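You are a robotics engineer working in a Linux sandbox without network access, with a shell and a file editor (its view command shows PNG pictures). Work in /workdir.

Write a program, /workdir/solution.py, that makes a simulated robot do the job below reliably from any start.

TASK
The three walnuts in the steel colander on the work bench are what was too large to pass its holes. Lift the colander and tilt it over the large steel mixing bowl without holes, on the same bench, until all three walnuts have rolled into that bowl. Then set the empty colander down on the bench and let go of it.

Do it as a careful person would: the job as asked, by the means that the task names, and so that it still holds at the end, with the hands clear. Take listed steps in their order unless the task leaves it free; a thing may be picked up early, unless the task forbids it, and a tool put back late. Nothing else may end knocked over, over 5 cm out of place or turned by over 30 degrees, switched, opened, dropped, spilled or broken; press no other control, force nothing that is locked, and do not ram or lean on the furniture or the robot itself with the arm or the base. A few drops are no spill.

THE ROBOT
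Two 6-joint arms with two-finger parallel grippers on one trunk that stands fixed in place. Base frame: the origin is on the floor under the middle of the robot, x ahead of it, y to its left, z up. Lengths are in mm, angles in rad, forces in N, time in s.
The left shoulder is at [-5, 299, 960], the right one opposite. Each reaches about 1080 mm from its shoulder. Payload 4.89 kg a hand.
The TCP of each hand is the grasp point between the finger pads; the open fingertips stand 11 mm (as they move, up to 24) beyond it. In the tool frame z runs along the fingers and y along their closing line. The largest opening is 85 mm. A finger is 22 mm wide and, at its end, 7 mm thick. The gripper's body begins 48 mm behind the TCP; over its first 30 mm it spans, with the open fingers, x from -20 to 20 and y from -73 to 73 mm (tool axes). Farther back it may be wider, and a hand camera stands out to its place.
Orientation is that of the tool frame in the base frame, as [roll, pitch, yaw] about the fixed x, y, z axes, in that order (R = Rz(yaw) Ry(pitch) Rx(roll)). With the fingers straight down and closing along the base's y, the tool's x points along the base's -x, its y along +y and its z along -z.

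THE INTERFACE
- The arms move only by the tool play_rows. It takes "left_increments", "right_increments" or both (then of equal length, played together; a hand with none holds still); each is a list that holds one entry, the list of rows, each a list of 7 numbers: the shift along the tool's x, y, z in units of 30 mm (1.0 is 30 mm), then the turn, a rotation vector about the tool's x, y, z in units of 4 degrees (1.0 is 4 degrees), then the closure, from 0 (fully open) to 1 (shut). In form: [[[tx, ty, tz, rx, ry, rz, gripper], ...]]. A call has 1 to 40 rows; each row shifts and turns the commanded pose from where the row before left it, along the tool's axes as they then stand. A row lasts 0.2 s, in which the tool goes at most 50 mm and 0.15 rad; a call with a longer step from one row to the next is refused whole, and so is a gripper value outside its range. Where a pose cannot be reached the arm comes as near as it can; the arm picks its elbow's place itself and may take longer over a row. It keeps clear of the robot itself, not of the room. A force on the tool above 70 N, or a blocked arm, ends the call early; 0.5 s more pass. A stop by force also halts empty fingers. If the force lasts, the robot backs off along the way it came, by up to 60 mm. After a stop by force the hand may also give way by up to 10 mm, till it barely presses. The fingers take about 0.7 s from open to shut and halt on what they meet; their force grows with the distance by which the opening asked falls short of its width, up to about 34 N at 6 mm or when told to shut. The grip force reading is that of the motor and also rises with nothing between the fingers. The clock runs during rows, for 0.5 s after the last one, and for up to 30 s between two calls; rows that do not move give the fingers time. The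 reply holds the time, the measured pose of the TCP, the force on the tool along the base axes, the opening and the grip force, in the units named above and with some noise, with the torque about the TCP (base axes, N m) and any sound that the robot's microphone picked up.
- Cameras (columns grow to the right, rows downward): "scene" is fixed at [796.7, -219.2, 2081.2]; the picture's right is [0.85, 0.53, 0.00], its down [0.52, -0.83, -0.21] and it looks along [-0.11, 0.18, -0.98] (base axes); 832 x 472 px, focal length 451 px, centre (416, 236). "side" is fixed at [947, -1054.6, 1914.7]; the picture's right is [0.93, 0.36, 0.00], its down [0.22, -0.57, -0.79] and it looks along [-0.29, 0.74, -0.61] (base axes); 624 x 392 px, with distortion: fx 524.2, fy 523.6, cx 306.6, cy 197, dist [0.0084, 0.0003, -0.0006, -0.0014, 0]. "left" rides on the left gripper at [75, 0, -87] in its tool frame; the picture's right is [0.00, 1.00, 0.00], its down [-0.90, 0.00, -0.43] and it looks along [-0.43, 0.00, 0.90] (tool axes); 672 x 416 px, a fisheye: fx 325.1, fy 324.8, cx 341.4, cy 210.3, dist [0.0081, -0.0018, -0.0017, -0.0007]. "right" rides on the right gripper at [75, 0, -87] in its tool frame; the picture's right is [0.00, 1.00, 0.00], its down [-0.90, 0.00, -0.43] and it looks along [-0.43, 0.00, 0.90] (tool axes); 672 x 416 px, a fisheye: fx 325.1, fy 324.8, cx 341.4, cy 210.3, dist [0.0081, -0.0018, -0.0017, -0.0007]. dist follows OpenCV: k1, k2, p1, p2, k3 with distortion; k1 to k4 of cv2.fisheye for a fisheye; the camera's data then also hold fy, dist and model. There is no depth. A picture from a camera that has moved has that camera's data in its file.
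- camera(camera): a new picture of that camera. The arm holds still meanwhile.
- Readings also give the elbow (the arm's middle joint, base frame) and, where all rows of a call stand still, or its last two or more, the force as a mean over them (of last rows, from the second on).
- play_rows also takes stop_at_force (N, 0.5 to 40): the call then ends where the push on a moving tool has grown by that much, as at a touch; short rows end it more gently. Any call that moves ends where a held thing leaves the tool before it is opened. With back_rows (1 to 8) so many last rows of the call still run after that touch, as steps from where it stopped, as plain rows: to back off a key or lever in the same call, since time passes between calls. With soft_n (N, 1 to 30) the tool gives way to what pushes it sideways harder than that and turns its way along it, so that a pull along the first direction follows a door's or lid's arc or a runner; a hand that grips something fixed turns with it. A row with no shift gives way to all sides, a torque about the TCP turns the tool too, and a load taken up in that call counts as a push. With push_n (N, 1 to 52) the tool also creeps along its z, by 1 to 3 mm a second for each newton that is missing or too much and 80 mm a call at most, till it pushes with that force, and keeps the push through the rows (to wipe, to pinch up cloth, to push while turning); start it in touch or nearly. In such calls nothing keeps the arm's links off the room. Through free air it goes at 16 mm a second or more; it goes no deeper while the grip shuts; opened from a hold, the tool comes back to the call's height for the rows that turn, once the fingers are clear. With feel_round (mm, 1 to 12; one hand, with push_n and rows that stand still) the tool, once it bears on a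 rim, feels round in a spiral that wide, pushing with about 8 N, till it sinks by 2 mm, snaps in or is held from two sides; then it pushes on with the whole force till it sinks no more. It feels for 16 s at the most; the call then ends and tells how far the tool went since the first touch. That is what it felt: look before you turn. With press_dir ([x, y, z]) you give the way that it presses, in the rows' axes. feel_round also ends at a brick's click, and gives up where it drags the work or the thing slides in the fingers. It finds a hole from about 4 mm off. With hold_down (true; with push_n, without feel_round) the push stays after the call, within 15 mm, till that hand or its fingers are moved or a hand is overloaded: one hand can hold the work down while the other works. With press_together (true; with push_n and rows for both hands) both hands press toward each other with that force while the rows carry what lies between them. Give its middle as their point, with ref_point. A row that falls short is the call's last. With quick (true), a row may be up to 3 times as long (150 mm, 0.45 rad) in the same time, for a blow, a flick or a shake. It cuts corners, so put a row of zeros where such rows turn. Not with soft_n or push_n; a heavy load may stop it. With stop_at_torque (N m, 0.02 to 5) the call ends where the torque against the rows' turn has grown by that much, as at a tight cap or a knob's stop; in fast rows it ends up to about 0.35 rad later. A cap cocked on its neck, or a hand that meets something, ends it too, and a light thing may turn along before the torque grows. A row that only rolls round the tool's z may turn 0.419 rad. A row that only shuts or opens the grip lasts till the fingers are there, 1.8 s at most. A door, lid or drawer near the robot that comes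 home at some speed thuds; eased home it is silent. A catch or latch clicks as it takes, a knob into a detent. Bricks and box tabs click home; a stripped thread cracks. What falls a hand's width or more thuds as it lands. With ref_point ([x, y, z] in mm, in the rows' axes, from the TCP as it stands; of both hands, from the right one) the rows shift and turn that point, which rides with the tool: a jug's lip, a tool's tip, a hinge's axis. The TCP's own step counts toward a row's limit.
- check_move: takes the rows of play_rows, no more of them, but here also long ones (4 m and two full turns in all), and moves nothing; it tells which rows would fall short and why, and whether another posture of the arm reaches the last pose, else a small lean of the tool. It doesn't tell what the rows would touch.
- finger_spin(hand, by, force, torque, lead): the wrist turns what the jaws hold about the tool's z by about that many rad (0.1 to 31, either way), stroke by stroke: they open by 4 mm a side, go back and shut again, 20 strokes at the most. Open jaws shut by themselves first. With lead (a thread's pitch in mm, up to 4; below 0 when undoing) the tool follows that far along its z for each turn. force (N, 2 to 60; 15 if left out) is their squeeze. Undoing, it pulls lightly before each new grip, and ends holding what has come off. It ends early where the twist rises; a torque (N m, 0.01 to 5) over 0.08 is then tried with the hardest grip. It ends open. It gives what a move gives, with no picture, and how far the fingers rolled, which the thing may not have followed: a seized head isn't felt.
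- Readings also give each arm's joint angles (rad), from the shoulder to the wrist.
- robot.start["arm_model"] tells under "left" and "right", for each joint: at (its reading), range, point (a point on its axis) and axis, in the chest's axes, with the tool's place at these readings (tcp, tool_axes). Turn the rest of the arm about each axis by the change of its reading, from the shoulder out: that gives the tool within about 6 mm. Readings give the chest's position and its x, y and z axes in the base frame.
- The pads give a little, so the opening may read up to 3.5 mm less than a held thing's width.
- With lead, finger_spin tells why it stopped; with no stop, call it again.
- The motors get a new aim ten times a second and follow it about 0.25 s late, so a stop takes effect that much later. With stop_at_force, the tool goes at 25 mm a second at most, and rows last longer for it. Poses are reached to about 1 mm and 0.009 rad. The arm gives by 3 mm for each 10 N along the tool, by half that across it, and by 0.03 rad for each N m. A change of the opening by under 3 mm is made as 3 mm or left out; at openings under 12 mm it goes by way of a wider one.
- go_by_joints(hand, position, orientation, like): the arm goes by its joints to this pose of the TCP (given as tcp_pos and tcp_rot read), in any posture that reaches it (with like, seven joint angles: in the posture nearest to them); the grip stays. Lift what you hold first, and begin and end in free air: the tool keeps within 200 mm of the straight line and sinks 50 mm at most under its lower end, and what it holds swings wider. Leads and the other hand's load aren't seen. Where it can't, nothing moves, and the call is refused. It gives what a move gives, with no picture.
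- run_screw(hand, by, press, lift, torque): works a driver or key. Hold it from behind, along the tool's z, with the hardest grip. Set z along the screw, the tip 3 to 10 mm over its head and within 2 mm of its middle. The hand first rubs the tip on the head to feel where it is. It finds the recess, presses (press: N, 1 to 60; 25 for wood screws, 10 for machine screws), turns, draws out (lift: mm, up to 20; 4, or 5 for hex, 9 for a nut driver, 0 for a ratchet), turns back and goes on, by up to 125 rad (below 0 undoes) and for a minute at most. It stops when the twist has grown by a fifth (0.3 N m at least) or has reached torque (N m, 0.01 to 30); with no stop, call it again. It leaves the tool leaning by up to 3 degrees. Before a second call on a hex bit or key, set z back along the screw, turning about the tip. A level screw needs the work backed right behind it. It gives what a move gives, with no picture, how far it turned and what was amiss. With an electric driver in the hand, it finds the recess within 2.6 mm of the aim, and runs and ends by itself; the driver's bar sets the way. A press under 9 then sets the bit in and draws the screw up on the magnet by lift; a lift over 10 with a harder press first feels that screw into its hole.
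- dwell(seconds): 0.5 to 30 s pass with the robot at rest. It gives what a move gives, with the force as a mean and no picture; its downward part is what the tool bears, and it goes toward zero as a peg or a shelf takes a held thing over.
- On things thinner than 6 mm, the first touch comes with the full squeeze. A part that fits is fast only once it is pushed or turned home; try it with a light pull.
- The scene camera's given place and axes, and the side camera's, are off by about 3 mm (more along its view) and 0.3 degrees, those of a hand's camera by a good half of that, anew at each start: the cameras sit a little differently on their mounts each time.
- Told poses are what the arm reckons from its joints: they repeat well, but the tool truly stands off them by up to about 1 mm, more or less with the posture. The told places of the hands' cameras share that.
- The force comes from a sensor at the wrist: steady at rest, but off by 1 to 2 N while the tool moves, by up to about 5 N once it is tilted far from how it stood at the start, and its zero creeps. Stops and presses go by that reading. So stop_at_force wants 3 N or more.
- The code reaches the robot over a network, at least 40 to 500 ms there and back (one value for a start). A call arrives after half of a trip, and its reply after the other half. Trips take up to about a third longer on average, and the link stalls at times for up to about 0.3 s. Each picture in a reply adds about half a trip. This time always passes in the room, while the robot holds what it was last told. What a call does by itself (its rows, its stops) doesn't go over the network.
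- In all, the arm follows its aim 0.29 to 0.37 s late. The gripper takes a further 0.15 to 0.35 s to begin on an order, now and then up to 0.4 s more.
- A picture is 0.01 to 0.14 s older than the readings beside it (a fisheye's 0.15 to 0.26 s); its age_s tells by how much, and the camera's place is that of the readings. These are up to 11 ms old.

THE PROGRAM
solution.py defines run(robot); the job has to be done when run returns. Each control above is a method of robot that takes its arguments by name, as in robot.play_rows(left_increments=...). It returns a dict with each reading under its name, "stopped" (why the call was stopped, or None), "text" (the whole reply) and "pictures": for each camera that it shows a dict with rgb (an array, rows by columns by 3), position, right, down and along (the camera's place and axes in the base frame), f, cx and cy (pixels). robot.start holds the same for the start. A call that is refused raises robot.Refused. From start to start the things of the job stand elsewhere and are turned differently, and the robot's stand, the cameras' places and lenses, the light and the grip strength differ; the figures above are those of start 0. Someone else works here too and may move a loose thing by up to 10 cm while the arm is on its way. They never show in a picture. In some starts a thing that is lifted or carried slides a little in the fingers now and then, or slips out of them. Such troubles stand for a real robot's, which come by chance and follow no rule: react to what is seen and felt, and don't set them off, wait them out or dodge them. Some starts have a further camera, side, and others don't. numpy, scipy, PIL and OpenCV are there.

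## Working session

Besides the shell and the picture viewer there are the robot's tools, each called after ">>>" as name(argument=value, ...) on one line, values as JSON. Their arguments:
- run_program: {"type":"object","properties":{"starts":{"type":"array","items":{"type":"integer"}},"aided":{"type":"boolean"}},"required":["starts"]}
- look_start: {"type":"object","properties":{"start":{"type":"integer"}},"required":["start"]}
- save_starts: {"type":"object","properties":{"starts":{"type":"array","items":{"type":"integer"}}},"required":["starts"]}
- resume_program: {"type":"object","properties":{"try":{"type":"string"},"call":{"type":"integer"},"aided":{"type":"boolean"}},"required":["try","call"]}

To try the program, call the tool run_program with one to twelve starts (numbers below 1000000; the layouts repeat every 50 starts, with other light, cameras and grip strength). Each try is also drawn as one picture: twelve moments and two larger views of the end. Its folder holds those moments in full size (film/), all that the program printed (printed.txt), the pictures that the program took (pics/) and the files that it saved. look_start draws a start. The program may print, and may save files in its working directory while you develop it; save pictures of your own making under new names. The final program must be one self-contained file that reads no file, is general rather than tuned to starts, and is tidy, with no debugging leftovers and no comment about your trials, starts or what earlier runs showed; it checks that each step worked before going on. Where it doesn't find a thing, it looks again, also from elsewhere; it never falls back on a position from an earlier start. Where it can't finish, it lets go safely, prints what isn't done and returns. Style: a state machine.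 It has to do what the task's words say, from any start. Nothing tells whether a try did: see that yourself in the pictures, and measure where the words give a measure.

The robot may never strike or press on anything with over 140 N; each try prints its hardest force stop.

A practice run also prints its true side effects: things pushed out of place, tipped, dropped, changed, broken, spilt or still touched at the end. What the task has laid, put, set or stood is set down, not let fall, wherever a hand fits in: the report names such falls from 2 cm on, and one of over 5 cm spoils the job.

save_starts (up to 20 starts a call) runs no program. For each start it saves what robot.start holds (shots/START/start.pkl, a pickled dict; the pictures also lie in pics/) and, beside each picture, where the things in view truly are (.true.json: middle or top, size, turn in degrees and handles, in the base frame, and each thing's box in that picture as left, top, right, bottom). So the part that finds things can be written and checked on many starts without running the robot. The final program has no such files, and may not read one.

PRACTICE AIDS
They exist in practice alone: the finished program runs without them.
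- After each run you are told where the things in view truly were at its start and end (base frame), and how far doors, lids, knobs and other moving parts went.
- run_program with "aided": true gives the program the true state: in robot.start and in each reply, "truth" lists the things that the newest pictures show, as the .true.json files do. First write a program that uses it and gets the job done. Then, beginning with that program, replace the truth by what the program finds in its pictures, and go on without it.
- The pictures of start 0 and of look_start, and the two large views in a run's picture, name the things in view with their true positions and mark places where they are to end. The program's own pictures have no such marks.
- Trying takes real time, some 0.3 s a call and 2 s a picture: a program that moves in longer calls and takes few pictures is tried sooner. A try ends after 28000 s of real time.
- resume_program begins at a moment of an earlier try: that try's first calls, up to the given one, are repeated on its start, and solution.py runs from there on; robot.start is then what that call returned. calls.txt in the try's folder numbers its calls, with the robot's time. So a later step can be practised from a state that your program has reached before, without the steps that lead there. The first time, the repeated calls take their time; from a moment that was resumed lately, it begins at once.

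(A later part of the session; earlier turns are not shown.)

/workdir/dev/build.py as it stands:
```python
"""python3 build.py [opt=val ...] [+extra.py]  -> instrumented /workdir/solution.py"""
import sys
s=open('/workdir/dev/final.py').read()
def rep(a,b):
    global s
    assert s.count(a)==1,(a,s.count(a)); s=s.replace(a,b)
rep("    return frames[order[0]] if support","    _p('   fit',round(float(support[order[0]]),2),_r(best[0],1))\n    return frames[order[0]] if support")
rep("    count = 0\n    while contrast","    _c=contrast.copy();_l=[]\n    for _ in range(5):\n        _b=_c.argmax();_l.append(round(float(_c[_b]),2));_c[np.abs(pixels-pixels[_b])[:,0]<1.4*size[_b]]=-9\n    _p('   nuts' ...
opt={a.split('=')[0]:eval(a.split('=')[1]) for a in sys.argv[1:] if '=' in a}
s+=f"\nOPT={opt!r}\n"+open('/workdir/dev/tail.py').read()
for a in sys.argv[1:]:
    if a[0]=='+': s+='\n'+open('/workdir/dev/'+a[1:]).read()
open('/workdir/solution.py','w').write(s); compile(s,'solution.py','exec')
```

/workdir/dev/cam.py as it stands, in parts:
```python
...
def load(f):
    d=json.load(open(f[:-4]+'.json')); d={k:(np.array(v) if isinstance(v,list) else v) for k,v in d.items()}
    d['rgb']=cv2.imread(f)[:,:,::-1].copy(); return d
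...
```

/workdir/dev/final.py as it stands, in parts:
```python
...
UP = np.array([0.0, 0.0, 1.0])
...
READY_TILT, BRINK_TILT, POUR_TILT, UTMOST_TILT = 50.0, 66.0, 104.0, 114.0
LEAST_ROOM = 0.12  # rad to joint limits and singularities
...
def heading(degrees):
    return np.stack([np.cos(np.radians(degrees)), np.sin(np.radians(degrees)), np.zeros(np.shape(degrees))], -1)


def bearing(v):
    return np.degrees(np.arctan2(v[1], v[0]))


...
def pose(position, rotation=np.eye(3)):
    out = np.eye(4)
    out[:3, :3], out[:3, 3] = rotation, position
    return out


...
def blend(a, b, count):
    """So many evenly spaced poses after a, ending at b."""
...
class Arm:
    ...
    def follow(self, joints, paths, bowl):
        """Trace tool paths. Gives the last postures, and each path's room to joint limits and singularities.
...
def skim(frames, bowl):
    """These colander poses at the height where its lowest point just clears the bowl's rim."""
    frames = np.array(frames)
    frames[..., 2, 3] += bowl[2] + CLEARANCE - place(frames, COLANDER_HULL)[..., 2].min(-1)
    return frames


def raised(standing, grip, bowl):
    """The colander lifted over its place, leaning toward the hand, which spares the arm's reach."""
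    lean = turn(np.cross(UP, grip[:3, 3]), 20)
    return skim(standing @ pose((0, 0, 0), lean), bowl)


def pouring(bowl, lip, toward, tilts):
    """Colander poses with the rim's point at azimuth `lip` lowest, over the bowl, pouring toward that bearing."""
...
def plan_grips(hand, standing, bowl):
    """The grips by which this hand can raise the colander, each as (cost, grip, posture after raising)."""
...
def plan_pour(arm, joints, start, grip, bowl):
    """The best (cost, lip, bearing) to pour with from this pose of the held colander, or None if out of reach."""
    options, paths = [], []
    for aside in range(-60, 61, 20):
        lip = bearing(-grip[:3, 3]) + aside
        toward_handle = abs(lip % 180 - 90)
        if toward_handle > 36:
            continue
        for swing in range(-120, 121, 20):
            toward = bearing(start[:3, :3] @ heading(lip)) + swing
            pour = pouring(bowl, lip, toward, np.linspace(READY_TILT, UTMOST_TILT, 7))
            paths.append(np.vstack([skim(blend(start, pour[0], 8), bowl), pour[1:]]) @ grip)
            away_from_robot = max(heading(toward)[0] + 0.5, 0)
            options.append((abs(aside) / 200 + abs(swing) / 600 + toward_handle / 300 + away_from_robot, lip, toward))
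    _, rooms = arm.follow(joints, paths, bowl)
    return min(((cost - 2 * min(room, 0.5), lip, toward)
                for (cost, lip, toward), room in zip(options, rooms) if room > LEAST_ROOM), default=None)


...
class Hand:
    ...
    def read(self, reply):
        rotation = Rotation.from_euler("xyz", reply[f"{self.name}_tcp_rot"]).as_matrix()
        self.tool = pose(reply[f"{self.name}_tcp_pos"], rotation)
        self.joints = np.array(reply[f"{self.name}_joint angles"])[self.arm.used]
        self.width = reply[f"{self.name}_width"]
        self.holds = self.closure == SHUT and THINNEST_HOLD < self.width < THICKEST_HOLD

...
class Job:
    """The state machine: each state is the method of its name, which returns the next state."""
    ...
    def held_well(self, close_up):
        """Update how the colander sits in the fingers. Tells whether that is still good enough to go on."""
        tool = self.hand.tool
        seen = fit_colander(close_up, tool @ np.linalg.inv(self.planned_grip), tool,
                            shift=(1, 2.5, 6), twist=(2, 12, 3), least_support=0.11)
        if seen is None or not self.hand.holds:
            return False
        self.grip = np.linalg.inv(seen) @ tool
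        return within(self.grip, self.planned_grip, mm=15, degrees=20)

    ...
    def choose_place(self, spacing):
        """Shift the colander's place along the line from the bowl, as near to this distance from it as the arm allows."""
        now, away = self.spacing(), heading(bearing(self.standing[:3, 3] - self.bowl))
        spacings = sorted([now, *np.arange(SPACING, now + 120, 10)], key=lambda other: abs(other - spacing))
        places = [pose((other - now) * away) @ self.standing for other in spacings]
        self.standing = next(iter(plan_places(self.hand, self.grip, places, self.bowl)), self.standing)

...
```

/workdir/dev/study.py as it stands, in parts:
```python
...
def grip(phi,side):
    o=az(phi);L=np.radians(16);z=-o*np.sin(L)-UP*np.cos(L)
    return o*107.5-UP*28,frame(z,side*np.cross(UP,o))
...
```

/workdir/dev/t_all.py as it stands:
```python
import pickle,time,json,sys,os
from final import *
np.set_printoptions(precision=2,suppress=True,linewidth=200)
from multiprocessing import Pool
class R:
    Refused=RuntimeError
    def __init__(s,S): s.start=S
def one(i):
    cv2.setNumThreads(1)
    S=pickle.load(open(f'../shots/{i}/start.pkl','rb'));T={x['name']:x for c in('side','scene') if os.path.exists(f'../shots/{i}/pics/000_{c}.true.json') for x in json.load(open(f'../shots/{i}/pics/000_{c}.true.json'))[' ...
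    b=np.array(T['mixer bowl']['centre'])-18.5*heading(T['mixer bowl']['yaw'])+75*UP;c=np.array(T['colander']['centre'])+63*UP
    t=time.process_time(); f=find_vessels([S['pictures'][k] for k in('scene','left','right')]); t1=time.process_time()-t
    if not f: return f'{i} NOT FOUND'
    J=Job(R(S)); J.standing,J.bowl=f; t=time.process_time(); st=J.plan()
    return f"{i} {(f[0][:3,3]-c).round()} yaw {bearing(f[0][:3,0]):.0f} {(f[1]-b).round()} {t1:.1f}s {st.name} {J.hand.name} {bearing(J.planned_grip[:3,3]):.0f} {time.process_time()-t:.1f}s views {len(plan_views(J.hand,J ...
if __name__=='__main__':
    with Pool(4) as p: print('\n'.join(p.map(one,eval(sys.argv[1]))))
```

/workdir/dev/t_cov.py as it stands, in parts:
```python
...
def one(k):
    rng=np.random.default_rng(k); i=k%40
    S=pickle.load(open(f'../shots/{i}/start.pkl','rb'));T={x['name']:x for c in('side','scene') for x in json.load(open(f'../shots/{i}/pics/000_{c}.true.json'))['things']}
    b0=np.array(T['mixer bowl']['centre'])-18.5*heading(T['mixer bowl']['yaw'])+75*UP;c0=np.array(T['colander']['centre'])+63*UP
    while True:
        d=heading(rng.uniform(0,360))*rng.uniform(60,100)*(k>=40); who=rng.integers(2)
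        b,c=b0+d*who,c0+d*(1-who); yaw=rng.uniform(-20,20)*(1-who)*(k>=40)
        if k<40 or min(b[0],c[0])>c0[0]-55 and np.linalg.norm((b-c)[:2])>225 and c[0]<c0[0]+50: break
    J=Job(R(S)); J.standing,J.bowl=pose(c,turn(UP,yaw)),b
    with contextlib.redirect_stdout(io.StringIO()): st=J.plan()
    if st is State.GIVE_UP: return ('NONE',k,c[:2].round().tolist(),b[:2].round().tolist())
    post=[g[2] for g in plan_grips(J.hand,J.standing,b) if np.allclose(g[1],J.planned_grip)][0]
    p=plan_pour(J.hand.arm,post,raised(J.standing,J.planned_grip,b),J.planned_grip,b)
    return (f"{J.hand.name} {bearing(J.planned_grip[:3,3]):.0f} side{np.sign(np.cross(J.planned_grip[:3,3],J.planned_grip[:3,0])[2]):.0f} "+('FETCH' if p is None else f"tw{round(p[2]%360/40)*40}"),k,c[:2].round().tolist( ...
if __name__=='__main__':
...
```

```bash
cd /workdir/dev; sed -i 's/twist=(2, 12, 3), least_support=0.11/twist=(2, 14, 3), least_support=0.16/' final.py; cat > t_aside.py <<'E'
import pickle,json,sys
from final import *
from t_all import R
for i in eval(sys.argv[1]):
    S=pickle.load(open(f'../shots/{i}/start.pkl','rb'));T={x['name']:x for c in('side','scene') for x in json.load(open(f'../shots/{i}/pics/000_{c}.true.json'))['things']}
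    b=np.array(T['mixer bowl']['centre'])-18.5*heading(T['mixer bowl']['yaw'])+75*UP;c=np.array(T['colander']['centre'])+63*UP
    J=Job(R(S)); st=pose(c); print(i,c[:2],b[:2].round())
    for cost,g,post in plan_grips(J.hand,st,b):
        start=raised(st,g,b); o=[]
        for aside in(-40,-30,-20,-10,0):
            lip=bearing(-g[:3,3])+aside; paths=[]; tw=np.arange(-200,-109,10)
            for t in tw:
                pour=pouring(b,lip,t,np.linspace(READY_TILT,UTMOST_TILT,7)); paths.append(np.vstack([skim(blend(start,pour[0],8),b),pour[1:]])@g)
            _,r=J.hand.arm.follow(post,paths,b); o.append(f"{aside}(lip {lip:.0f}): {r.max():.2f}@{tw[r.argmax()]} n{(r>LEAST_ROOM).sum()}")
        print(f"   az {bearing(g[:3,3]):.0f} cost {cost:.2f}",' | '.join(o))
E
python3 t_aside.py '[0,1,3,6,9,12,13,17,22,25,33,36,37]'
```

```text
0 [ 780. -250.] [750. 115.]
   az 110 cost -1.20 -40(lip -110): 0.64@-150 n7 | -30(lip -100): 0.50@-150 n5 | -20(lip -90): 0.26@-140 n2 | -10(lip -80): -1.00@-200 n0 | 0(lip -70): -1.00@-200 n0
   az 110 cost -1.20 -40(lip -110): -1.00@-200 n0 | -30(lip -100): -1.00@-200 n0 | -20(lip -90): -1.00@-200 n0 | -10(lip -80): -1.00@-200 n0 | 0(lip -70): -1.00@-200 n0
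   az 130 cost -1.20 -40(lip -90): 0.77@-160 n7 | -30(lip -80): 0.57@-160 n6 | -20(lip -70): 0.42@-150 n3 | -10(lip -60): 0.12@-140 n0 | 0(lip -50): -1.00@-200 n0
   az 130 cost -1.20 -40(lip -90): -1.00@-200 n0 | -30(lip -80): -1.00@-200 n0 | -20(lip -70): -1.00@-200 n0 | -10(lip -60): -1.00@-200 n0 | 0(lip -50): -1.00@-200 n0
   az 150 cost -1.20 -40(lip -70): 0.78@-160 n7 | -30(lip -60): 0.59@-160 n6 | -20(lip -50): 0.48@-150 n4 | -10(lip -40): 0.20@-140 n1 | 0(lip -30): -1.00@-200 n0
   az 150 cost -1.20 -40(lip -70): -1.00@-200 n0 | -30(lip -60): -1.00@-200 n0 | -20(lip -50): -1.00@-200 n0 | -10(lip -40): -1.00@-200 n0 | 0(lip -30): -1.00@-200 n0
1 [ 730. -150.] [701. 117.]
   az 150 cost -1.20 -40(lip -70): 0.78@-170 n8 | -30(lip -60): 0.77@-160 n7 | -20(lip -50): 0.68@-160 n7 | -10(lip -40): 0.52@-160 n7 | 0(lip -30): 0.32@-160 n4
   az 150 cost -0.90 -40(lip -70): -1.00@-200 n0 | -30(lip -60): -1.00@-200 n0 | -20(lip -50): -1.00@-200 n0 | -10(lip -40): -1.00@-200 n0 | 0(lip -30): -1.00@-200 n0
3 [ 730. -150.] [676. 157.]
   az 130 cost -1.03 -40(lip -90): 0.75@-170 n8 | -30(lip -80): 0.82@-170 n8 | -20(lip -70): 0.80@-170 n7 | -10(lip -60): 0.65@-170 n7 | 0(lip -50): 0.53@-160 n7
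   az 130 cost -0.90 -40(lip -90): -1.00@-200 n0 | -30(lip -80): -1.00@-200 n0 | -20(lip -70): -1.00@-200 n0 | -10(lip -60): -1.00@-200 n0 | 0(lip -50): -1.00@-200 n0
   az 150 cost -1.20 -40(lip -70): 0.75@-170 n8 | -30(lip -60): 0.82@-170 n8 | -20(lip -50): 0.81@-170 n7 | -10(lip -40): 0.70@-170 n7 | 0(lip -30): 0.57@-170 n7
   az 150 cost -0.91 -40(lip -70): -1.00@-200 n0 | -30(lip -60): -1.00@-200 n0 | -20(lip -50): -1.00@-200 n0 | -10(lip -40): -1.00@-200 n0 | 0(lip -30): -1.00@-200 n0
6 [ 780. -200.] [771.  72.]
   az 130 cost -0.94 -40(lip -90): 0.59@-160 n6 | -30(lip -80): 0.46@-150 n3 | -20(lip -70): 0.22@-140 n1 | -10(lip -60): -1.00@-200 n0 | 0(lip -50): -1.00@-200 n0
   az 150 cost -1.20 -40(lip -70): 0.59@-160 n6 | -30(lip -60): 0.47@-150 n3 | -20(lip -50): 0.23@-140 n1 | -10(lip -40): -1.00@-200 n0 | 0(lip -30): -1.00@-200 n0
   az 150 cost -0.90 -40(lip -70): -1.00@-200 n0 | -30(lip -60): -1.00@-200 n0 | -20(lip -50): -1.00@-200 n0 | -10(lip -40): -1.00@-200 n0 | 0(lip -30): -1.00@-200 n0
9 [ 780. -150.] [746. 170.]
   az 130 cost -1.20 -40(lip -90): 0.80@-160 n8 | -30(lip -80): 0.70@-160 n7 | -20(lip -70): 0.56@-150 n6 | -10(lip -60): 0.32@-150 n3 | 0(lip -50): 0.04@-130 n0
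   az 130 cost -0.90 -40(lip -90): -1.00@-200 n0 | -30(lip -80): -1.00@-200 n0 | -20(lip -70): -1.00@-200 n0 | -10(lip -60): -1.00@-200 n0 | 0(lip -50): -1.00@-200 n0
   az 150 cost -1.20 -40(lip -70): 0.80@-160 n8 | -30(lip -60): 0.70@-160 n7 | -20(lip -50): 0.56@-150 n6 | -10(lip -40): 0.39@-150 n3 | 0(lip -30): 0.12@-140 n0
   az 150 cost -1.08 -40(lip -70): -1.00@-200 n0 | -30(lip -60): -1.00@-200 n0 | -20(lip -50): -1.00@-200 n0 | -10(lip -40): -1.00@-200 n0 | 0(lip -30): -1.00@-200 n0
12 [ 680. -250.] [633.  94.]
   az 90 cost -1.04 -40(lip -130): 0.74@-180 n7 | -30(lip -120): 0.73@-170 n6 | -20(lip -110): 0.59@-170 n5 | -10(lip -100): 0.47@-160 n3 | 0(lip -90): 0.19@-150 n2
   az 90 cost -1.04 -40(lip -130): -1.00@-200 n0 | -30(lip -120): 0.03@-110 n0 | -20(lip -110): -1.00@-200 n0 | -10(lip -100): -1.00@-200 n0 | 0(lip -90): -1.00@-200 n0
   az 110 cost -1.06 -40(lip -110): 0.74@-180 n7 | -30(lip -100): 0.82@-180 n7 | -20(lip -90): 0.78@-170 n6 | -10(lip -80): 0.62@-170 n5 | 0(lip -70): 0.41@-170 n3
   az 110 cost -1.06 -40(lip -110): -1.00@-200 n0 | -30(lip -100): 0.03@-110 n0 | -20(lip -90): -1.00@-200 n0 | -10(lip -80): -1.00@-200 n0 | 0(lip -70): -1.00@-200 n0
   az 130 cost -1.20 -40(lip -90): 0.75@-180 n7 | -30(lip -80): 0.82@-180 n7 | -20(lip -70): 0.82@-170 n7 | -10(lip -60): 0.72@-170 n6 | 0(lip -50): 0.57@-170 n6
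   az 130 cost -1.11 -40(lip -90): -1.00@-200 n0 | -30(lip -80): 0.03@-110 n0 | -20(lip -70): -1.00@-200 n0 | -10(lip -60): -1.00@-200 n0 | 0(lip -50): -1.00@-200 n0
   az 150 cost -1.20 -40(lip -70): 0.74@-180 n7 | -30(lip -60): 0.82@-180 n7 | -20(lip -50): 0.84@-180 n7 | -10(lip -40): 0.73@-180 n6 | 0(lip -30): 0.62@-170 n6
   az 150 cost -1.20 -40(lip -70): -1.00@-200 n0 | -30(lip -60): 0.03@-110 n0 | -20(lip -50): -1.00@-200 n0 | -10(lip -40): -1.00@-200 n0 | 0(lip -30): -1.00@-200 n0
13 [ 730. -250.] [724.  62.]
   az 130 cost -1.20 -40(lip -90): 0.78@-160 n7 | -30(lip -80): 0.64@-160 n6 | -20(lip -70): 0.40@-160 n4 | -10(lip -60): 0.12@-140 n0 | 0(lip -50): -1.00@-200 n0
   az 130 cost -0.90 -40(lip -90): -1.00@-200 n0 | -30(lip -80): -1.00@-200 n0 | -20(lip -70): -1.00@-200 n0 | -10(lip -60): -1.00@-200 n0 | 0(lip -50): -1.00@-200 n0
   az 150 cost -1.20 -40(lip -70): 0.78@-160 n7 | -30(lip -60): 0.64@-160 n6 | -20(lip -50): 0.41@-160 n4 | -10(lip -40): 0.19@-150 n1 | 0(lip -30): -1.00@-200 n0
   az 150 cost -1.11 -40(lip -70): -1.00@-200 n0 | -30(lip -60): -1.00@-200 n0 | -20(lip -50): -1.00@-200 n0 | -10(lip -40): -1.00@-200 n0 | 0(lip -30): -1.00@-200 n0
17 [ 730. -150.] [733.  95.]
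   az 150 cost -1.20 -40(lip -70): 0.81@-160 n8 | -30(lip -60): 0.65@-160 n6 | -20(lip -50): 0.44@-160 n4 | -10(lip -40): 0.26@-150 n2 | 0(lip -30): -1.00@-200 n0
   az 150 cost -0.90 -40(lip -70): -1.00@-200 n0 | -30(lip -60): -1.00@-200 n0 | -20(lip -50): -1.00@-200 n0 | -10(lip -40): -1.00@-200 n0 | 0(lip -30): -1.00@-200 n0
22 [ 780. -250.] [744. 201.]
   az 110 cost -1.20 -40(lip -110): 0.72@-150 n8 | -30(lip -100): 0.64@-150 n7 | -20(lip -90): 0.44@-150 n5 | -10(lip -80): 0.22@-140 n1 | 0(lip -70): -1.00@-200 n0
   az 110 cost -1.20 -40(lip -110): -1.00@-200 n0 | -30(lip -100): -1.00@-200 n0 | -20(lip -90): -1.00@-200 n0 | -10(lip -80): -1.00@-200 n0 | 0(lip -70): -1.00@-200 n0
   az 130 cost -1.20 -40(lip -90): 0.79@-160 n8 | -30(lip -80): 0.72@-160 n8 | -20(lip -70): 0.61@-150 n7 | -10(lip -60): 0.37@-150 n3 | 0(lip -50): 0.07@-130 n0
   az 130 cost -1.20 -40(lip -90): -1.00@-200 n0 | -30(lip -80): -1.00@-200 n0 | -20(lip -70): -1.00@-200 n0 | -10(lip -60): -1.00@-200 n0 | 0(lip -50): -1.00@-200 n0
   az 150 cost -1.20 -40(lip -70): 0.78@-160 n8 | -30(lip -60): 0.74@-160 n8 | -20(lip -50): 0.62@-150 n7 | -10(lip -40): 0.47@-150 n5 | 0(lip -30): 0.24@-140 n1
   az 150 cost -1.20 -40(lip -70): -1.00@-200 n0 | -30(lip -60): -1.00@-200 n0 | -20(lip -50): -1.00@-200 n0 | -10(lip -40): -1.00@-200 n0 | 0(lip -30): -1.00@-200 n0
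25 [ 780. -200.] [740.  89.]
   az 130 cost -0.92 -40(lip -90): 0.78@-160 n7 | -30(lip -80): 0.59@-160 n5 | -20(lip -70): 0.43@-150 n4 | -10(lip -60): 0.16@-140 n1 | 0(lip -50): -1.00@-200 n0
   az 130 cost -0.90 -40(lip -90): -1.00@-200 n0 | -30(lip -80): -1.00@-200 n0 | -20(lip -70): -1.00@-200 n0 | -10(lip -60): -1.00@-200 n0 | 0(lip -50): -1.00@-200 n0
   az 150 cost -1.20 -40(lip -70): 0.79@-160 n7 | -30(lip -60): 0.60@-160 n5 | -20(lip -50): 0.43@-150 n4 | -10(lip -40): 0.16@-140 n1 | 0(lip -30): -1.00@-200 n0
   az 150 cost -0.90 -40(lip -70): -1.00@-200 n0 | -30(lip -60): -1.00@-200 n0 | -20(lip -50): -1.00@-200 n0 | -10(lip -40): -1.00@-200 n0 | 0(lip -30): -1.00@-200 n0
33 [ 780. -200.] [738.  69.]
   az 150 cost -1.20 -40(lip -70): 0.77@-160 n7 | -30(lip -60): 0.57@-160 n5 | -20(lip -50): 0.40@-150 n3 | -10(lip -40): 0.14@-140 n1 | 0(lip -30): -1.00@-200 n0
   az 150 cost -0.90 -40(lip -70): -1.00@-200 n0 | -30(lip -60): -1.00@-200 n0 | -20(lip -50): -1.00@-200 n0 | -10(lip -40): -1.00@-200 n0 | 0(lip -30): -1.00@-200 n0
36 [ 780. -200.] [792. 146.]
   az 90 cost -0.70 -40(lip -130): 0.37@-140 n4 | -30(lip -120): 0.20@-130 n1 | -20(lip -110): -1.00@-200 n0 | -10(lip -100): -1.00@-200 n0 | 0(lip -90): -1.00@-200 n0
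   az 90 cost -0.70 -40(lip -130): -1.00@-200 n0 | -30(lip -120): -1.00@-200 n0 | -20(lip -110): -1.00@-200 n0 | -10(lip -100): -1.00@-200 n0 | 0(lip -90): -1.00@-200 n0
   az 110 cost -1.17 -40(lip -110): 0.62@-150 n6 | -30(lip -100): 0.41@-140 n4 | -20(lip -90): 0.14@-130 n1 | -10(lip -80): -1.00@-200 n0 | 0(lip -70): -1.00@-200 n0
   az 110 cost -1.17 -40(lip -110): -1.00@-200 n0 | -30(lip -100): -1.00@-200 n0 | -20(lip -90): -1.00@-200 n0 | -10(lip -80): -1.00@-200 n0 | 0(lip -70): -1.00@-200 n0
   az 130 cost -1.20 -40(lip -90): 0.70@-150 n6 | -30(lip -80): 0.48@-150 n4 | -20(lip -70): 0.28@-140 n2 | -10(lip -60): -1.00@-200 n0 | 0(lip -50): -1.00@-200 n0
   az 130 cost -1.13 -40(lip -90): -1.00@-200 n0 | -30(lip -80): -1.00@-200 n0 | -20(lip -70): -1.00@-200 n0 | -10(lip -60): -1.00@-200 n0 | 0(lip -50): -1.00@-200 n0
   az 150 cost -1.20 -40(lip -70): 0.70@-150 n6 | -30(lip -60): 0.48@-150 n4 | -20(lip -50): 0.30@-140 n2 | -10(lip -40): -1.00@-200 n0 | 0(lip -30): -1.00@-200 n0
   az 150 cost -1.20 -40(lip -70): -1.00@-200 n0 | -30(lip -60): -1.00@-200 n0 | -20(lip -50): -1.00@-200 n0 | -10(lip -40): -1.00@-200 n0 | 0(lip -30): -1.00@-200 n0
37 [ 780. -250.] [748.  -5.]
   az 150 cost -1.19 -40(lip -70): 0.54@-160 n4 | -30(lip -60): 0.39@-150 n3 | -20(lip -50): 0.02@-140 n0 | -10(lip -40): -1.00@-200 n0 | 0(lip -30): -1.00@-200 n0
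```

```bash
cd /workdir/dev; python3 - <<'E'
s=open('final.py').read()
def rep(a,b):
    global s
    assert s.count(a)==1,a; s=s.replace(a,b)
rep('''    for aside in range(-60, 61, 20):
        lip = bearing(-grip[:3, 3]) + aside
        toward_handle = abs(lip % 180 - 90)
        if toward_handle > 36:
''','''    for aside in range(-60, 61, 10):  # with the lip not opposite the grip, the weight twists the wall in the fingers
        lip = bearing(-grip[:3, 3]) + aside
        toward_handle = abs(lip % 180 - 90)
        if toward_handle > 45:
''')
rep('''            options.append((abs(aside) / 200 + abs(swing) / 600 + toward_handle / 300 + away_from_robot, lip, toward))
''','''            cost = (aside / 45) ** 2 + (toward_handle / 90) ** 2 + abs(swing) / 600 + away_from_robot
            options.append((cost, lip, toward))
''')
rep('''"""Shift the colander's place along the line from the bowl, as near to this distance from it as the arm allows."""''','''"""Shift the colander's place along the line from the bowl, as near to this spacing as the arm allows."""''')
open('final.py','w').write(s)
E
sed -i 's/f"tw{round(p\[2\]%360\/40)\*40}"/f"aside{(p[1]-bearing(-J.planned_grip[:3,3])):.0f} tw{round(p[2]%360\/40)*40}"/' t_cov.py; sed -i 's/Pool(4)/Pool(2)/' t_all.py
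time OMP_NUM_THREADS=1 python3 t_cov.py 40 | cut -c1-150; OMP_NUM_THREADS=1 python3 t_all.py 'range(0,40,4)'; python3 build.py
```

```text
left 110 side1 aside-10 tw200 6 6 [(4, [730.0, -250.0], [685.0, 197.0]), (14, [730.0, -150.0], [683.0, 228.0])]
left 110 side1 aside-20 tw200 6 6 [(7, [730.0, -200.0], [728.0, 146.0]), (8, [780.0, -150.0], [769.0, 297.0])]
left 110 side1 aside-30 tw200 2 2 [(26, [780.0, -250.0], [791.0, 186.0]), (36, [780.0, -200.0], [792.0, 146.0])]
left 130 side1 aside-10 tw200 6 6 [(2, [680.0, -150.0], [684.0, 165.0]), (3, [730.0, -150.0], [676.0, 157.0])]
left 130 side1 aside-20 tw200 11 11 [(0, [780.0, -250.0], [750.0, 115.0]), (9, [780.0, -150.0], [746.0, 170.0])]
left 150 side1 aside-20 tw200 4 4 [(1, [730.0, -150.0], [701.0, 117.0]), (17, [730.0, -150.0], [733.0, 95.0])]
left 150 side1 aside-40 tw200 2 2 [(6, [780.0, -200.0], [771.0, 72.0]), (37, [780.0, -250.0], [748.0, -5.0])]
left 90 side1 aside-10 tw200 3 3 [(20, [680.0, -150.0], [640.0, 199.0]), (27, [680.0, -150.0], [639.0, 216.0])]
0 [ 1. -0.  0.] yaw 0 [-2. -2.  0.] 1.2s APPROACH left 130 0.7s views 3
4 [0. 1. 0.] yaw 0 [-0.  1.  0.] 1.2s APPROACH left 110 1.0s views 3
8 [1. 1. 0.] yaw 0 [3. 0. 0.] 1.1s APPROACH left 110 0.8s views 3
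12 [-1. -3.  0.] yaw 0 [-1. -0.  0.] 1.1s APPROACH left 110 1.0s views 3
16 [1. 4. 0.] yaw -1 [-3.  1.  0.] 1.2s APPROACH left 110 1.0s views 3
20 [1. 1. 0.] yaw 0 [ 0. -1.  0.] 1.2s APPROACH left 90 1.0s views 3
24 [-2. -1.  0.] yaw 0 [-0.  1.  0.] 1.1s APPROACH left 130 1.0s views 3
28 [ 1. -3.  0.] yaw 0 [-1.  0. -0.] 1.1s APPROACH left 130 0.9s views 3
32 [-1. -2.  0.] yaw 0 [-5. -2.  0.] 1.1s APPROACH left 90 0.9s views 3
36 [ 1. -1.  0.] yaw 0 [ 2. -4.  0.] 1.1s APPROACH left 130 0.8s views 3
real	0m17.780s
user	0m34.735s
sys	0m0.132s
```

>>> run_program(starts=[86,163,56,606,709,1019,533,88,87,103,812,51])

```text
start 86: the program ran to its end; ended at 89 s after 50 calls; force stops 0; side effects: none; picture: runs/020_start86/film.png
truly, at the start (base frame, mm): colander middle [780.0, -200.0, 972.0], turned 0.0 degrees; mixer bowl middle [793.0, 164.0, 985.0], turned 86.0 degrees; walnut middle [804.0, -186.0, 945.0], turned -90.0 degrees; walnut middle [748.0, -187.0, 944.0], turned -88.0 degrees; walnut middle [784.0, -225.0, 945.0], turned -87.0 degrees
truly, at the end (base frame, mm): colander middle [782.0, -200.0, 972.0], turned 2.0 degrees; mixer bowl middle [793.0, 164.0, 985.0], turned 86.0 degrees; walnut middle [783.0, 179.0, 929.0], turned 156.0 degrees; walnut middle [816.0, 129.0, 929.0], turned 4.0 degrees; walnut middle [819.0, 161.0, 931.0], turned 110.0 degrees
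truly, parts that move: waffle iron switch slides from 0 (shut) to 12 (open) mm: 0 at the start, 0 to 0 on the way, 0 at the end; top coffee drawer slides from 0 (shut) to 430 (open) mm: 0 at the start, 0 to 0 on the way, 0 at the end; egg boiler switch slides from 0 (shut) to 12 (open) mm: 0 at the start, 0 to 0 on the way, 0 at the end; egg boiler lid turns from 0 (shut) to 105 (open) degrees: -0 at the start, -0 to -0 on the way, -0 at the end
Done: the walnuts are in the bowl and the empty colander stands on the bench.

start 163: the program ran to its end; ended at 73 s after 50 calls; force stops 0; side effects: none; picture: runs/020_start163/film.png
truly, at the start (base frame, mm): colander middle [730.0, -250.0, 972.0], turned 0.0 degrees; mixer bowl middle [706.0, 63.0, 985.0], turned 177.0 degrees; walnut middle [754.0, -236.0, 945.0], turned -90.0 degrees; walnut middle [698.0, -237.0, 944.0], turned -88.0 degrees; walnut middle [734.0, -275.0, 945.0], turned -87.0 degrees
truly, at the end (base frame, mm): colander middle [729.0, -253.0, 972.0], turned 1.0 degrees; mixer bowl middle [706.0, 63.0, 985.0], turned 177.0 degrees; walnut middle [717.0, 88.0, 930.0], turned -100.0 degrees; walnut middle [731.0, 32.0, 934.0], turned 112.0 degrees; walnut middle [749.0, 56.0, 931.0], turned -160.0 degrees
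truly, parts that move: waffle iron switch slides from 0 (shut) to 12 (open) mm: 0 at the start, 0 to 0 on the way, 0 at the end; egg boiler switch slides from 0 (shut) to 12 (open) mm: 0 at the start, 0 to 0 on the way, 0 at the end; egg boiler lid turns from 0 (shut) to 105 (open) degrees: -0 at the start, -0 to -0 on the way, -0 at the end; waffle iron lid turns from 0 (shut) to 100 (open) degrees: -0 at the start, -0 to -0 on the way, -0 at the end
Done: the walnuts are in the bowl and the empty colander stands on the bench.

start 56: the program ran to its end; ended at 74 s after 50 calls; force stops 0; side effects: none; picture: runs/020_start56/film.png
truly, at the start (base frame, mm): colander middle [780.0, -200.0, 972.0], turned 0.0 degrees; mixer bowl middle [754.0, 79.0, 985.0], turned 158.0 degrees; walnut middle [804.0, -185.0, 945.0], turned -90.0 degrees; walnut middle [748.0, -187.0, 944.0], turned -88.0 degrees; walnut middle [784.0, -225.0, 945.0], turned -87.0 degrees
truly, at the end (base frame, mm): colander middle [783.0, -199.0, 972.0], turned 2.0 degrees; mixer bowl middle [754.0, 79.0, 985.0], turned 158.0 degrees; walnut middle [790.0, 80.0, 925.0], turned -172.0 degrees; walnut middle [783.0, 47.0, 928.0], turned -45.0 degrees; walnut middle [762.0, 93.0, 929.0], turned -1.0 degrees
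truly, parts that move: top coffee drawer slides from 0 (shut) to 430 (open) mm: 0 at the start, 0 to 0 on the way, 0 at the end; waffle iron switch slides from 0 (shut) to 12 (open) mm: 0 at the start, 0 to 0 on the way, 0 at the end; egg boiler switch slides from 0 (shut) to 12 (open) mm: 0 at the start, 0 to 0 on the way, 0 at the end; egg boiler lid turns from 0 (shut) to 105 (open) degrees: -0 at the start, -0 to -0 on the way, -0 at the end
Done: the walnuts are in the bowl and the empty colander stands on the bench.

start 606: the program ran to its end; ended at 75 s after 55 calls; force stops 0; side effects: none; picture: runs/020_start606/film.png
truly, at the start (base frame, mm): colander middle [780.0, -200.0, 972.0], turned 0.0 degrees; mixer bowl middle [754.0, 79.0, 985.0], turned 158.0 degrees; walnut middle [804.0, -186.0, 945.0], turned -90.0 degrees; walnut middle [748.0, -187.0, 944.0], turned -88.0 degrees; walnut middle [784.0, -225.0, 945.0], turned -87.0 degrees
truly, at the end (base frame, mm): colander middle [779.0, -204.0, 972.0], turned 0.0 degrees; mixer bowl middle [754.0, 79.0, 985.0], turned 158.0 degrees; walnut middle [782.0, 92.0, 925.0], turned 52.0 degrees; walnut middle [739.0, 71.0, 933.0], turned -79.0 degrees; walnut middle [768.0, 60.0, 930.0], turned 100.0 degrees
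truly, parts that move: top coffee drawer slides from 0 (shut) to 430 (open) mm: 0 at the start, 0 to 0 on the way, 0 at the end; waffle iron switch slides from 0 (shut) to 12 (open) mm: 0 at the start, 0 to 0 on the way, 0 at the end; egg boiler switch slides from 0 (shut) to 12 (open) mm: 0 at the start, 0 to 0 on the way, 0 at the end; egg boiler lid turns from 0 (shut) to 105 (open) degrees: -0 at the start, -0 to -0 on the way, -0 at the end
Done: the walnuts are in the bowl and the empty colander stands on the bench.

start 709: the program ran to its end; ended at 70 s after 50 calls; force stops 0; side effects: none; picture: runs/020_start709/film.png
truly, at the start (base frame, mm): colander middle [780.0, -150.0, 972.0], turned 0.0 degrees; mixer bowl middle [756.0, 154.0, 985.0], turned -59.0 degrees; walnut middle [804.0, -136.0, 945.0], turned -90.0 degrees; walnut middle [748.0, -137.0, 944.0], turned -88.0 degrees; walnut middle [784.0, -175.0, 945.0], turned -87.0 degrees
truly, at the end (base frame, mm): colander middle [779.0, -150.0, 972.0], turned 0.0 degrees; mixer bowl middle [756.0, 154.0, 985.0], turned -59.0 degrees; walnut middle [731.0, 153.0, 933.0], turned 75.0 degrees; walnut middle [770.0, 176.0, 930.0], turned 69.0 degrees; walnut middle [729.0, 183.0, 930.0], turned 88.0 degrees
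truly, parts that move: waffle iron switch slides from 0 (shut) to 12 (open) mm: 0 at the start, 0 to 0 on the way, 0 at the end; top coffee drawer slides from 0 (shut) to 430 (open) mm: 0 at the start, 0 to 0 on the way, 0 at the end; egg boiler switch slides from 0 (shut) to 12 (open) mm: 0 at the start, 0 to 0 on the way, 0 at the end; egg boiler lid turns from 0 (shut) to 105 (open) degrees: -0 at the start, -0 to -0 on the way, -0 at the end
Done: the walnuts are in the bowl and the empty colander stands on the bench.

start 1019: the program ran to its end; ended at 119 s after 67 calls; force stops 0; side effects: none; picture: runs/020_start1019/film.png
truly, at the start (base frame, mm): colander middle [730.0, -250.0, 972.0], turned 0.0 degrees; mixer bowl middle [706.0, 63.0, 985.0], turned -87.0 degrees; walnut middle [754.0, -235.0, 945.0], turned -90.0 degrees; walnut middle [698.0, -237.0, 944.0], turned -88.0 degrees; walnut middle [734.0, -275.0, 945.0], turned -87.0 degrees
truly, at the end (base frame, mm): colander middle [761.0, -290.0, 972.0], turned 2.0 degrees; mixer bowl middle [706.0, 63.0, 985.0], turned -87.0 degrees; walnut middle [681.0, 92.0, 931.0], turned -88.0 degrees; walnut middle [714.0, 98.0, 929.0], turned 38.0 degrees; walnut middle [709.0, 65.0, 929.0], turned 50.0 degrees
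truly, parts that move: waffle iron switch slides from 0 (shut) to 12 (open) mm: 0 at the start, 0 to 0 on the way, 0 at the end; frother button slides from 0 (shut) to 3 (open) mm: -0 at the start, -0 to -0 on the way, -0 at the end; waffle iron lid turns from 0 (shut) to 100 (open) degrees: -0 at the start, -0 to -0 on the way, -0 at the end; egg boiler switch slides from 0 (shut) to 12 (open) mm: 0 at the start, 0 to 0 on the way, 0 at the end; egg boiler lid turns from 0 (shut) to 105 (open) degrees: -0 at the start, -0 to -0 on the way, -0 at the end
LIFT was interrupted: stopped in row 8 (left hand): the held thing left the tool; the commanded pose is now the measured one
Done: the walnuts are in the bowl and the empty colander stands on the bench.

start 533: the program ran to its end; ended at 73 s after 50 calls; force stops 0; side effects: none; picture: runs/020_start533/film.png
truly, at the start (base frame, mm): colander middle [780.0, -200.0, 972.0], turned 0.0 degrees; mixer bowl middle [756.0, 64.0, 985.0], turned -17.0 degrees; walnut middle [804.0, -186.0, 945.0], turned -90.0 degrees; walnut middle [748.0, -187.0, 944.0], turned -88.0 degrees; walnut middle [784.0, -225.0, 945.0], turned -87.0 degrees
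truly, at the end (base frame, mm): colander middle [781.0, -204.0, 972.0], turned -1.0 degrees; mixer bowl middle [756.0, 64.0, 985.0], turned -17.0 degrees; walnut middle [718.0, 63.0, 925.0], turned -124.0 degrees; walnut middle [735.0, 93.0, 930.0], turned 144.0 degrees; walnut middle [767.0, 80.0, 930.0], turned -42.0 degrees
truly, parts that move: top coffee drawer slides from 0 (shut) to 430 (open) mm: 0 at the start, 0 to 0 on the way, 0 at the end; waffle iron switch slides from 0 (shut) to 12 (open) mm: 0 at the start, 0 to 0 on the way, 0 at the end; waffle iron lid turns from 0 (shut) to 100 (open) degrees: -0 at the start, -0 to -0 on the way, -0 at the end; egg boiler switch slides from 0 (shut) to 12 (open) mm: 0 at the start, 0 to 0 on the way, 0 at the end
Done: the walnuts are in the bowl and the empty colander stands on the bench.

start 88: the program ran to its end; ended at 81 s after 50 calls; force stops 0; side effects: none; picture: runs/020_start88/film.png
truly, at the start (base frame, mm): colander middle [730.0, -200.0, 972.0], turned 0.0 degrees; mixer bowl middle [747.0, 125.0, 985.0], turned -93.0 degrees; walnut middle [754.0, -186.0, 945.0], turned -90.0 degrees; walnut middle [698.0, -187.0, 944.0], turned -88.0 degrees; walnut middle [734.0, -225.0, 945.0], turned -87.0 degrees
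truly, at the end (base frame, mm): colander middle [729.0, -202.0, 972.0], turned -1.0 degrees; mixer bowl middle [747.0, 125.0, 985.0], turned -93.0 degrees; walnut middle [747.0, 141.0, 934.0], turned -98.0 degrees; walnut middle [720.0, 157.0, 929.0], turned -164.0 degrees; walnut middle [769.0, 155.0, 931.0], turned -75.0 degrees
truly, parts that move: waffle iron switch slides from 0 (shut) to 12 (open) mm: 0 at the start, 0 to 0 on the way, 0 at the end; egg boiler lid turns from 0 (shut) to 105 (open) degrees: -0 at the start, -0 to -0 on the way, -0 at the end; egg boiler switch slides from 0 (shut) to 12 (open) mm: 0 at the start, 0 to 0 on the way, 0 at the end
Done: the walnuts are in the bowl and the empty colander stands on the bench.

start 87: the program ran to its end; ended at 81 s after 50 calls; force stops 0; side effects: none; picture: runs/020_start87/film.png
truly, at the start (base frame, mm): colander middle [780.0, -250.0, 972.0], turned 0.0 degrees; mixer bowl middle [745.0, 13.0, 985.0], turned 98.0 degrees; walnut middle [804.0, -236.0, 945.0], turned -90.0 degrees; walnut middle [748.0, -237.0, 944.0], turned -88.0 degrees; walnut middle [784.0, -275.0, 945.0], turned -87.0 degrees
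truly, at the end (base frame, mm): colander middle [784.0, -280.0, 972.0], turned -1.0 degrees; mixer bowl middle [745.0, 13.0, 985.0], turned 98.0 degrees; walnut middle [732.0, -30.0, 929.0], turned -52.0 degrees; walnut middle [741.0, 15.0, 929.0], turned 69.0 degrees; walnut middle [770.0, -25.0, 931.0], turned 159.0 degrees
truly, parts that move: top coffee drawer slides from 0 (shut) to 430 (open) mm: 0 at the start, 0 to 0 on the way, 0 at the end; waffle iron switch slides from 0 (shut) to 12 (open) mm: 0 at the start, 0 to 0 on the way, 0 at the end; egg boiler switch slides from 0 (shut) to 12 (open) mm: 0 at the start, 0 to 0 on the way, 0 at the end; waffle iron lid turns from 0 (shut) to 100 (open) degrees: -0 at the start, -0 to -0 on the way, -0 at the end
Done: the walnuts are in the bowl and the empty colander stands on the bench.

start 103: the program ran to its end; ended at 87 s after 50 calls; force stops 0; side effects: none; picture: runs/020_start103/film.png
truly, at the start (base frame, mm): colander middle [730.0, -150.0, 972.0], turned 0.0 degrees; mixer bowl middle [694.0, 156.0, 985.0], turned -1.0 degrees; walnut middle [754.0, -136.0, 945.0], turned -90.0 degrees; walnut middle [698.0, -137.0, 944.0], turned -88.0 degrees; walnut middle [734.0, -175.0, 945.0], turned -87.0 degrees
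truly, at the end (base frame, mm): colander middle [730.0, -151.0, 972.0], turned -1.0 degrees; mixer bowl middle [694.0, 156.0, 985.0], turned -1.0 degrees; walnut middle [657.0, 187.0, 933.0], turned 69.0 degrees; walnut middle [694.0, 140.0, 930.0], turned 23.0 degrees; walnut middle [681.0, 171.0, 929.0], turned 96.0 degrees
truly, parts that move: waffle iron switch slides from 0 (shut) to 12 (open) mm: 0 at the start, 0 to 0 on the way, 0 at the end; waffle iron lid turns from 0 (shut) to 100 (open) degrees: -0 at the start, -0 to -0 on the way, -0 at the end; egg boiler switch slides from 0 (shut) to 12 (open) mm: 0 at the start, 0 to 0 on the way, 0 at the end
Done: the walnuts are in the bowl and the empty colander stands on the bench.

start 812: the program ran to its end; ended at 77 s after 50 calls; force stops 0; side effects: none; picture: runs/020_start812/film.png
truly, at the start (base frame, mm): colander middle [680.0, -250.0, 972.0], turned 0.0 degrees; mixer bowl middle [631.0, 112.0, 985.0], turned 96.0 degrees; walnut middle [704.0, -236.0, 945.0], turned -90.0 degrees; walnut middle [648.0, -237.0, 944.0], turned -88.0 degrees; walnut middle [684.0, -275.0, 945.0], turned -87.0 degrees
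truly, at the end (base frame, mm): colander middle [677.0, -249.0, 972.0], turned -1.0 degrees; mixer bowl middle [631.0, 112.0, 985.0], turned 96.0 degrees; walnut middle [629.0, 122.0, 932.0], turned -99.0 degrees; walnut middle [658.0, 75.0, 929.0], turned -113.0 degrees; walnut middle [655.0, 106.0, 929.0], turned 120.0 degrees
truly, parts that move: top baking drawer slides from 0 (shut) to 430 (open) mm: 0 at the start, 0 to 0 on the way, 0 at the end; waffle iron switch slides from 0 (shut) to 12 (open) mm: 0 at the start, 0 to 0 on the way, 0 at the end; frother button slides from 0 (shut) to 3 (open) mm: -0 at the start, -0 to -0 on the way, -0 at the end; egg boiler switch slides from 0 (shut) to 12 (open) mm: 0 at the start, 0 to 0 on the way, 0 at the end; egg boiler lid turns from 0 (shut) to 105 (open) degrees: -0 at the start, -0 to -0 on the way, -0 at the end; waffle iron lid turns from 0 (shut) to 100 (open) degrees: -0 at the start, -0 to -0 on the way, -0 at the end
Done: the walnuts are in the bowl and the empty colander stands on the bench.

start 51: the program ran to its end; ended at 85 s after 52 calls; force stops 0; side effects: none; picture: runs/020_start51/film.png
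truly, at the start (base frame, mm): colander middle [730.0, -150.0, 972.0], turned 0.0 degrees; mixer bowl middle [706.0, 135.0, 985.0], turned 73.0 degrees; walnut middle [754.0, -136.0, 945.0], turned -90.0 degrees; walnut middle [698.0, -137.0, 944.0], turned -88.0 degrees; walnut middle [734.0, -175.0, 945.0], turned -87.0 degrees
truly, at the end (base frame, mm): colander middle [730.0, -163.0, 972.0], turned -1.0 degrees; mixer bowl middle [706.0, 135.0, 985.0], turned 73.0 degrees; walnut middle [704.0, 127.0, 925.0], turned -118.0 degrees; walnut middle [718.0, 98.0, 928.0], turned -47.0 degrees; walnut middle [678.0, 116.0, 929.0], turned -33.0 degrees
truly, parts that move: waffle iron switch slides from 0 (shut) to 12 (open) mm: 0 at the start, 0 to 0 on the way, 0 at the end; waffle iron lid turns from 0 (shut) to 100 (open) degrees: -0 at the start, -0 to -0 on the way, -0 at the end; egg boiler switch slides from 0 (shut) to 12 (open) mm: 0 at the start, 0 to 0 on the way, 0 at the end
Done: the walnuts are in the bowl and the empty colander stands on the bench.
```

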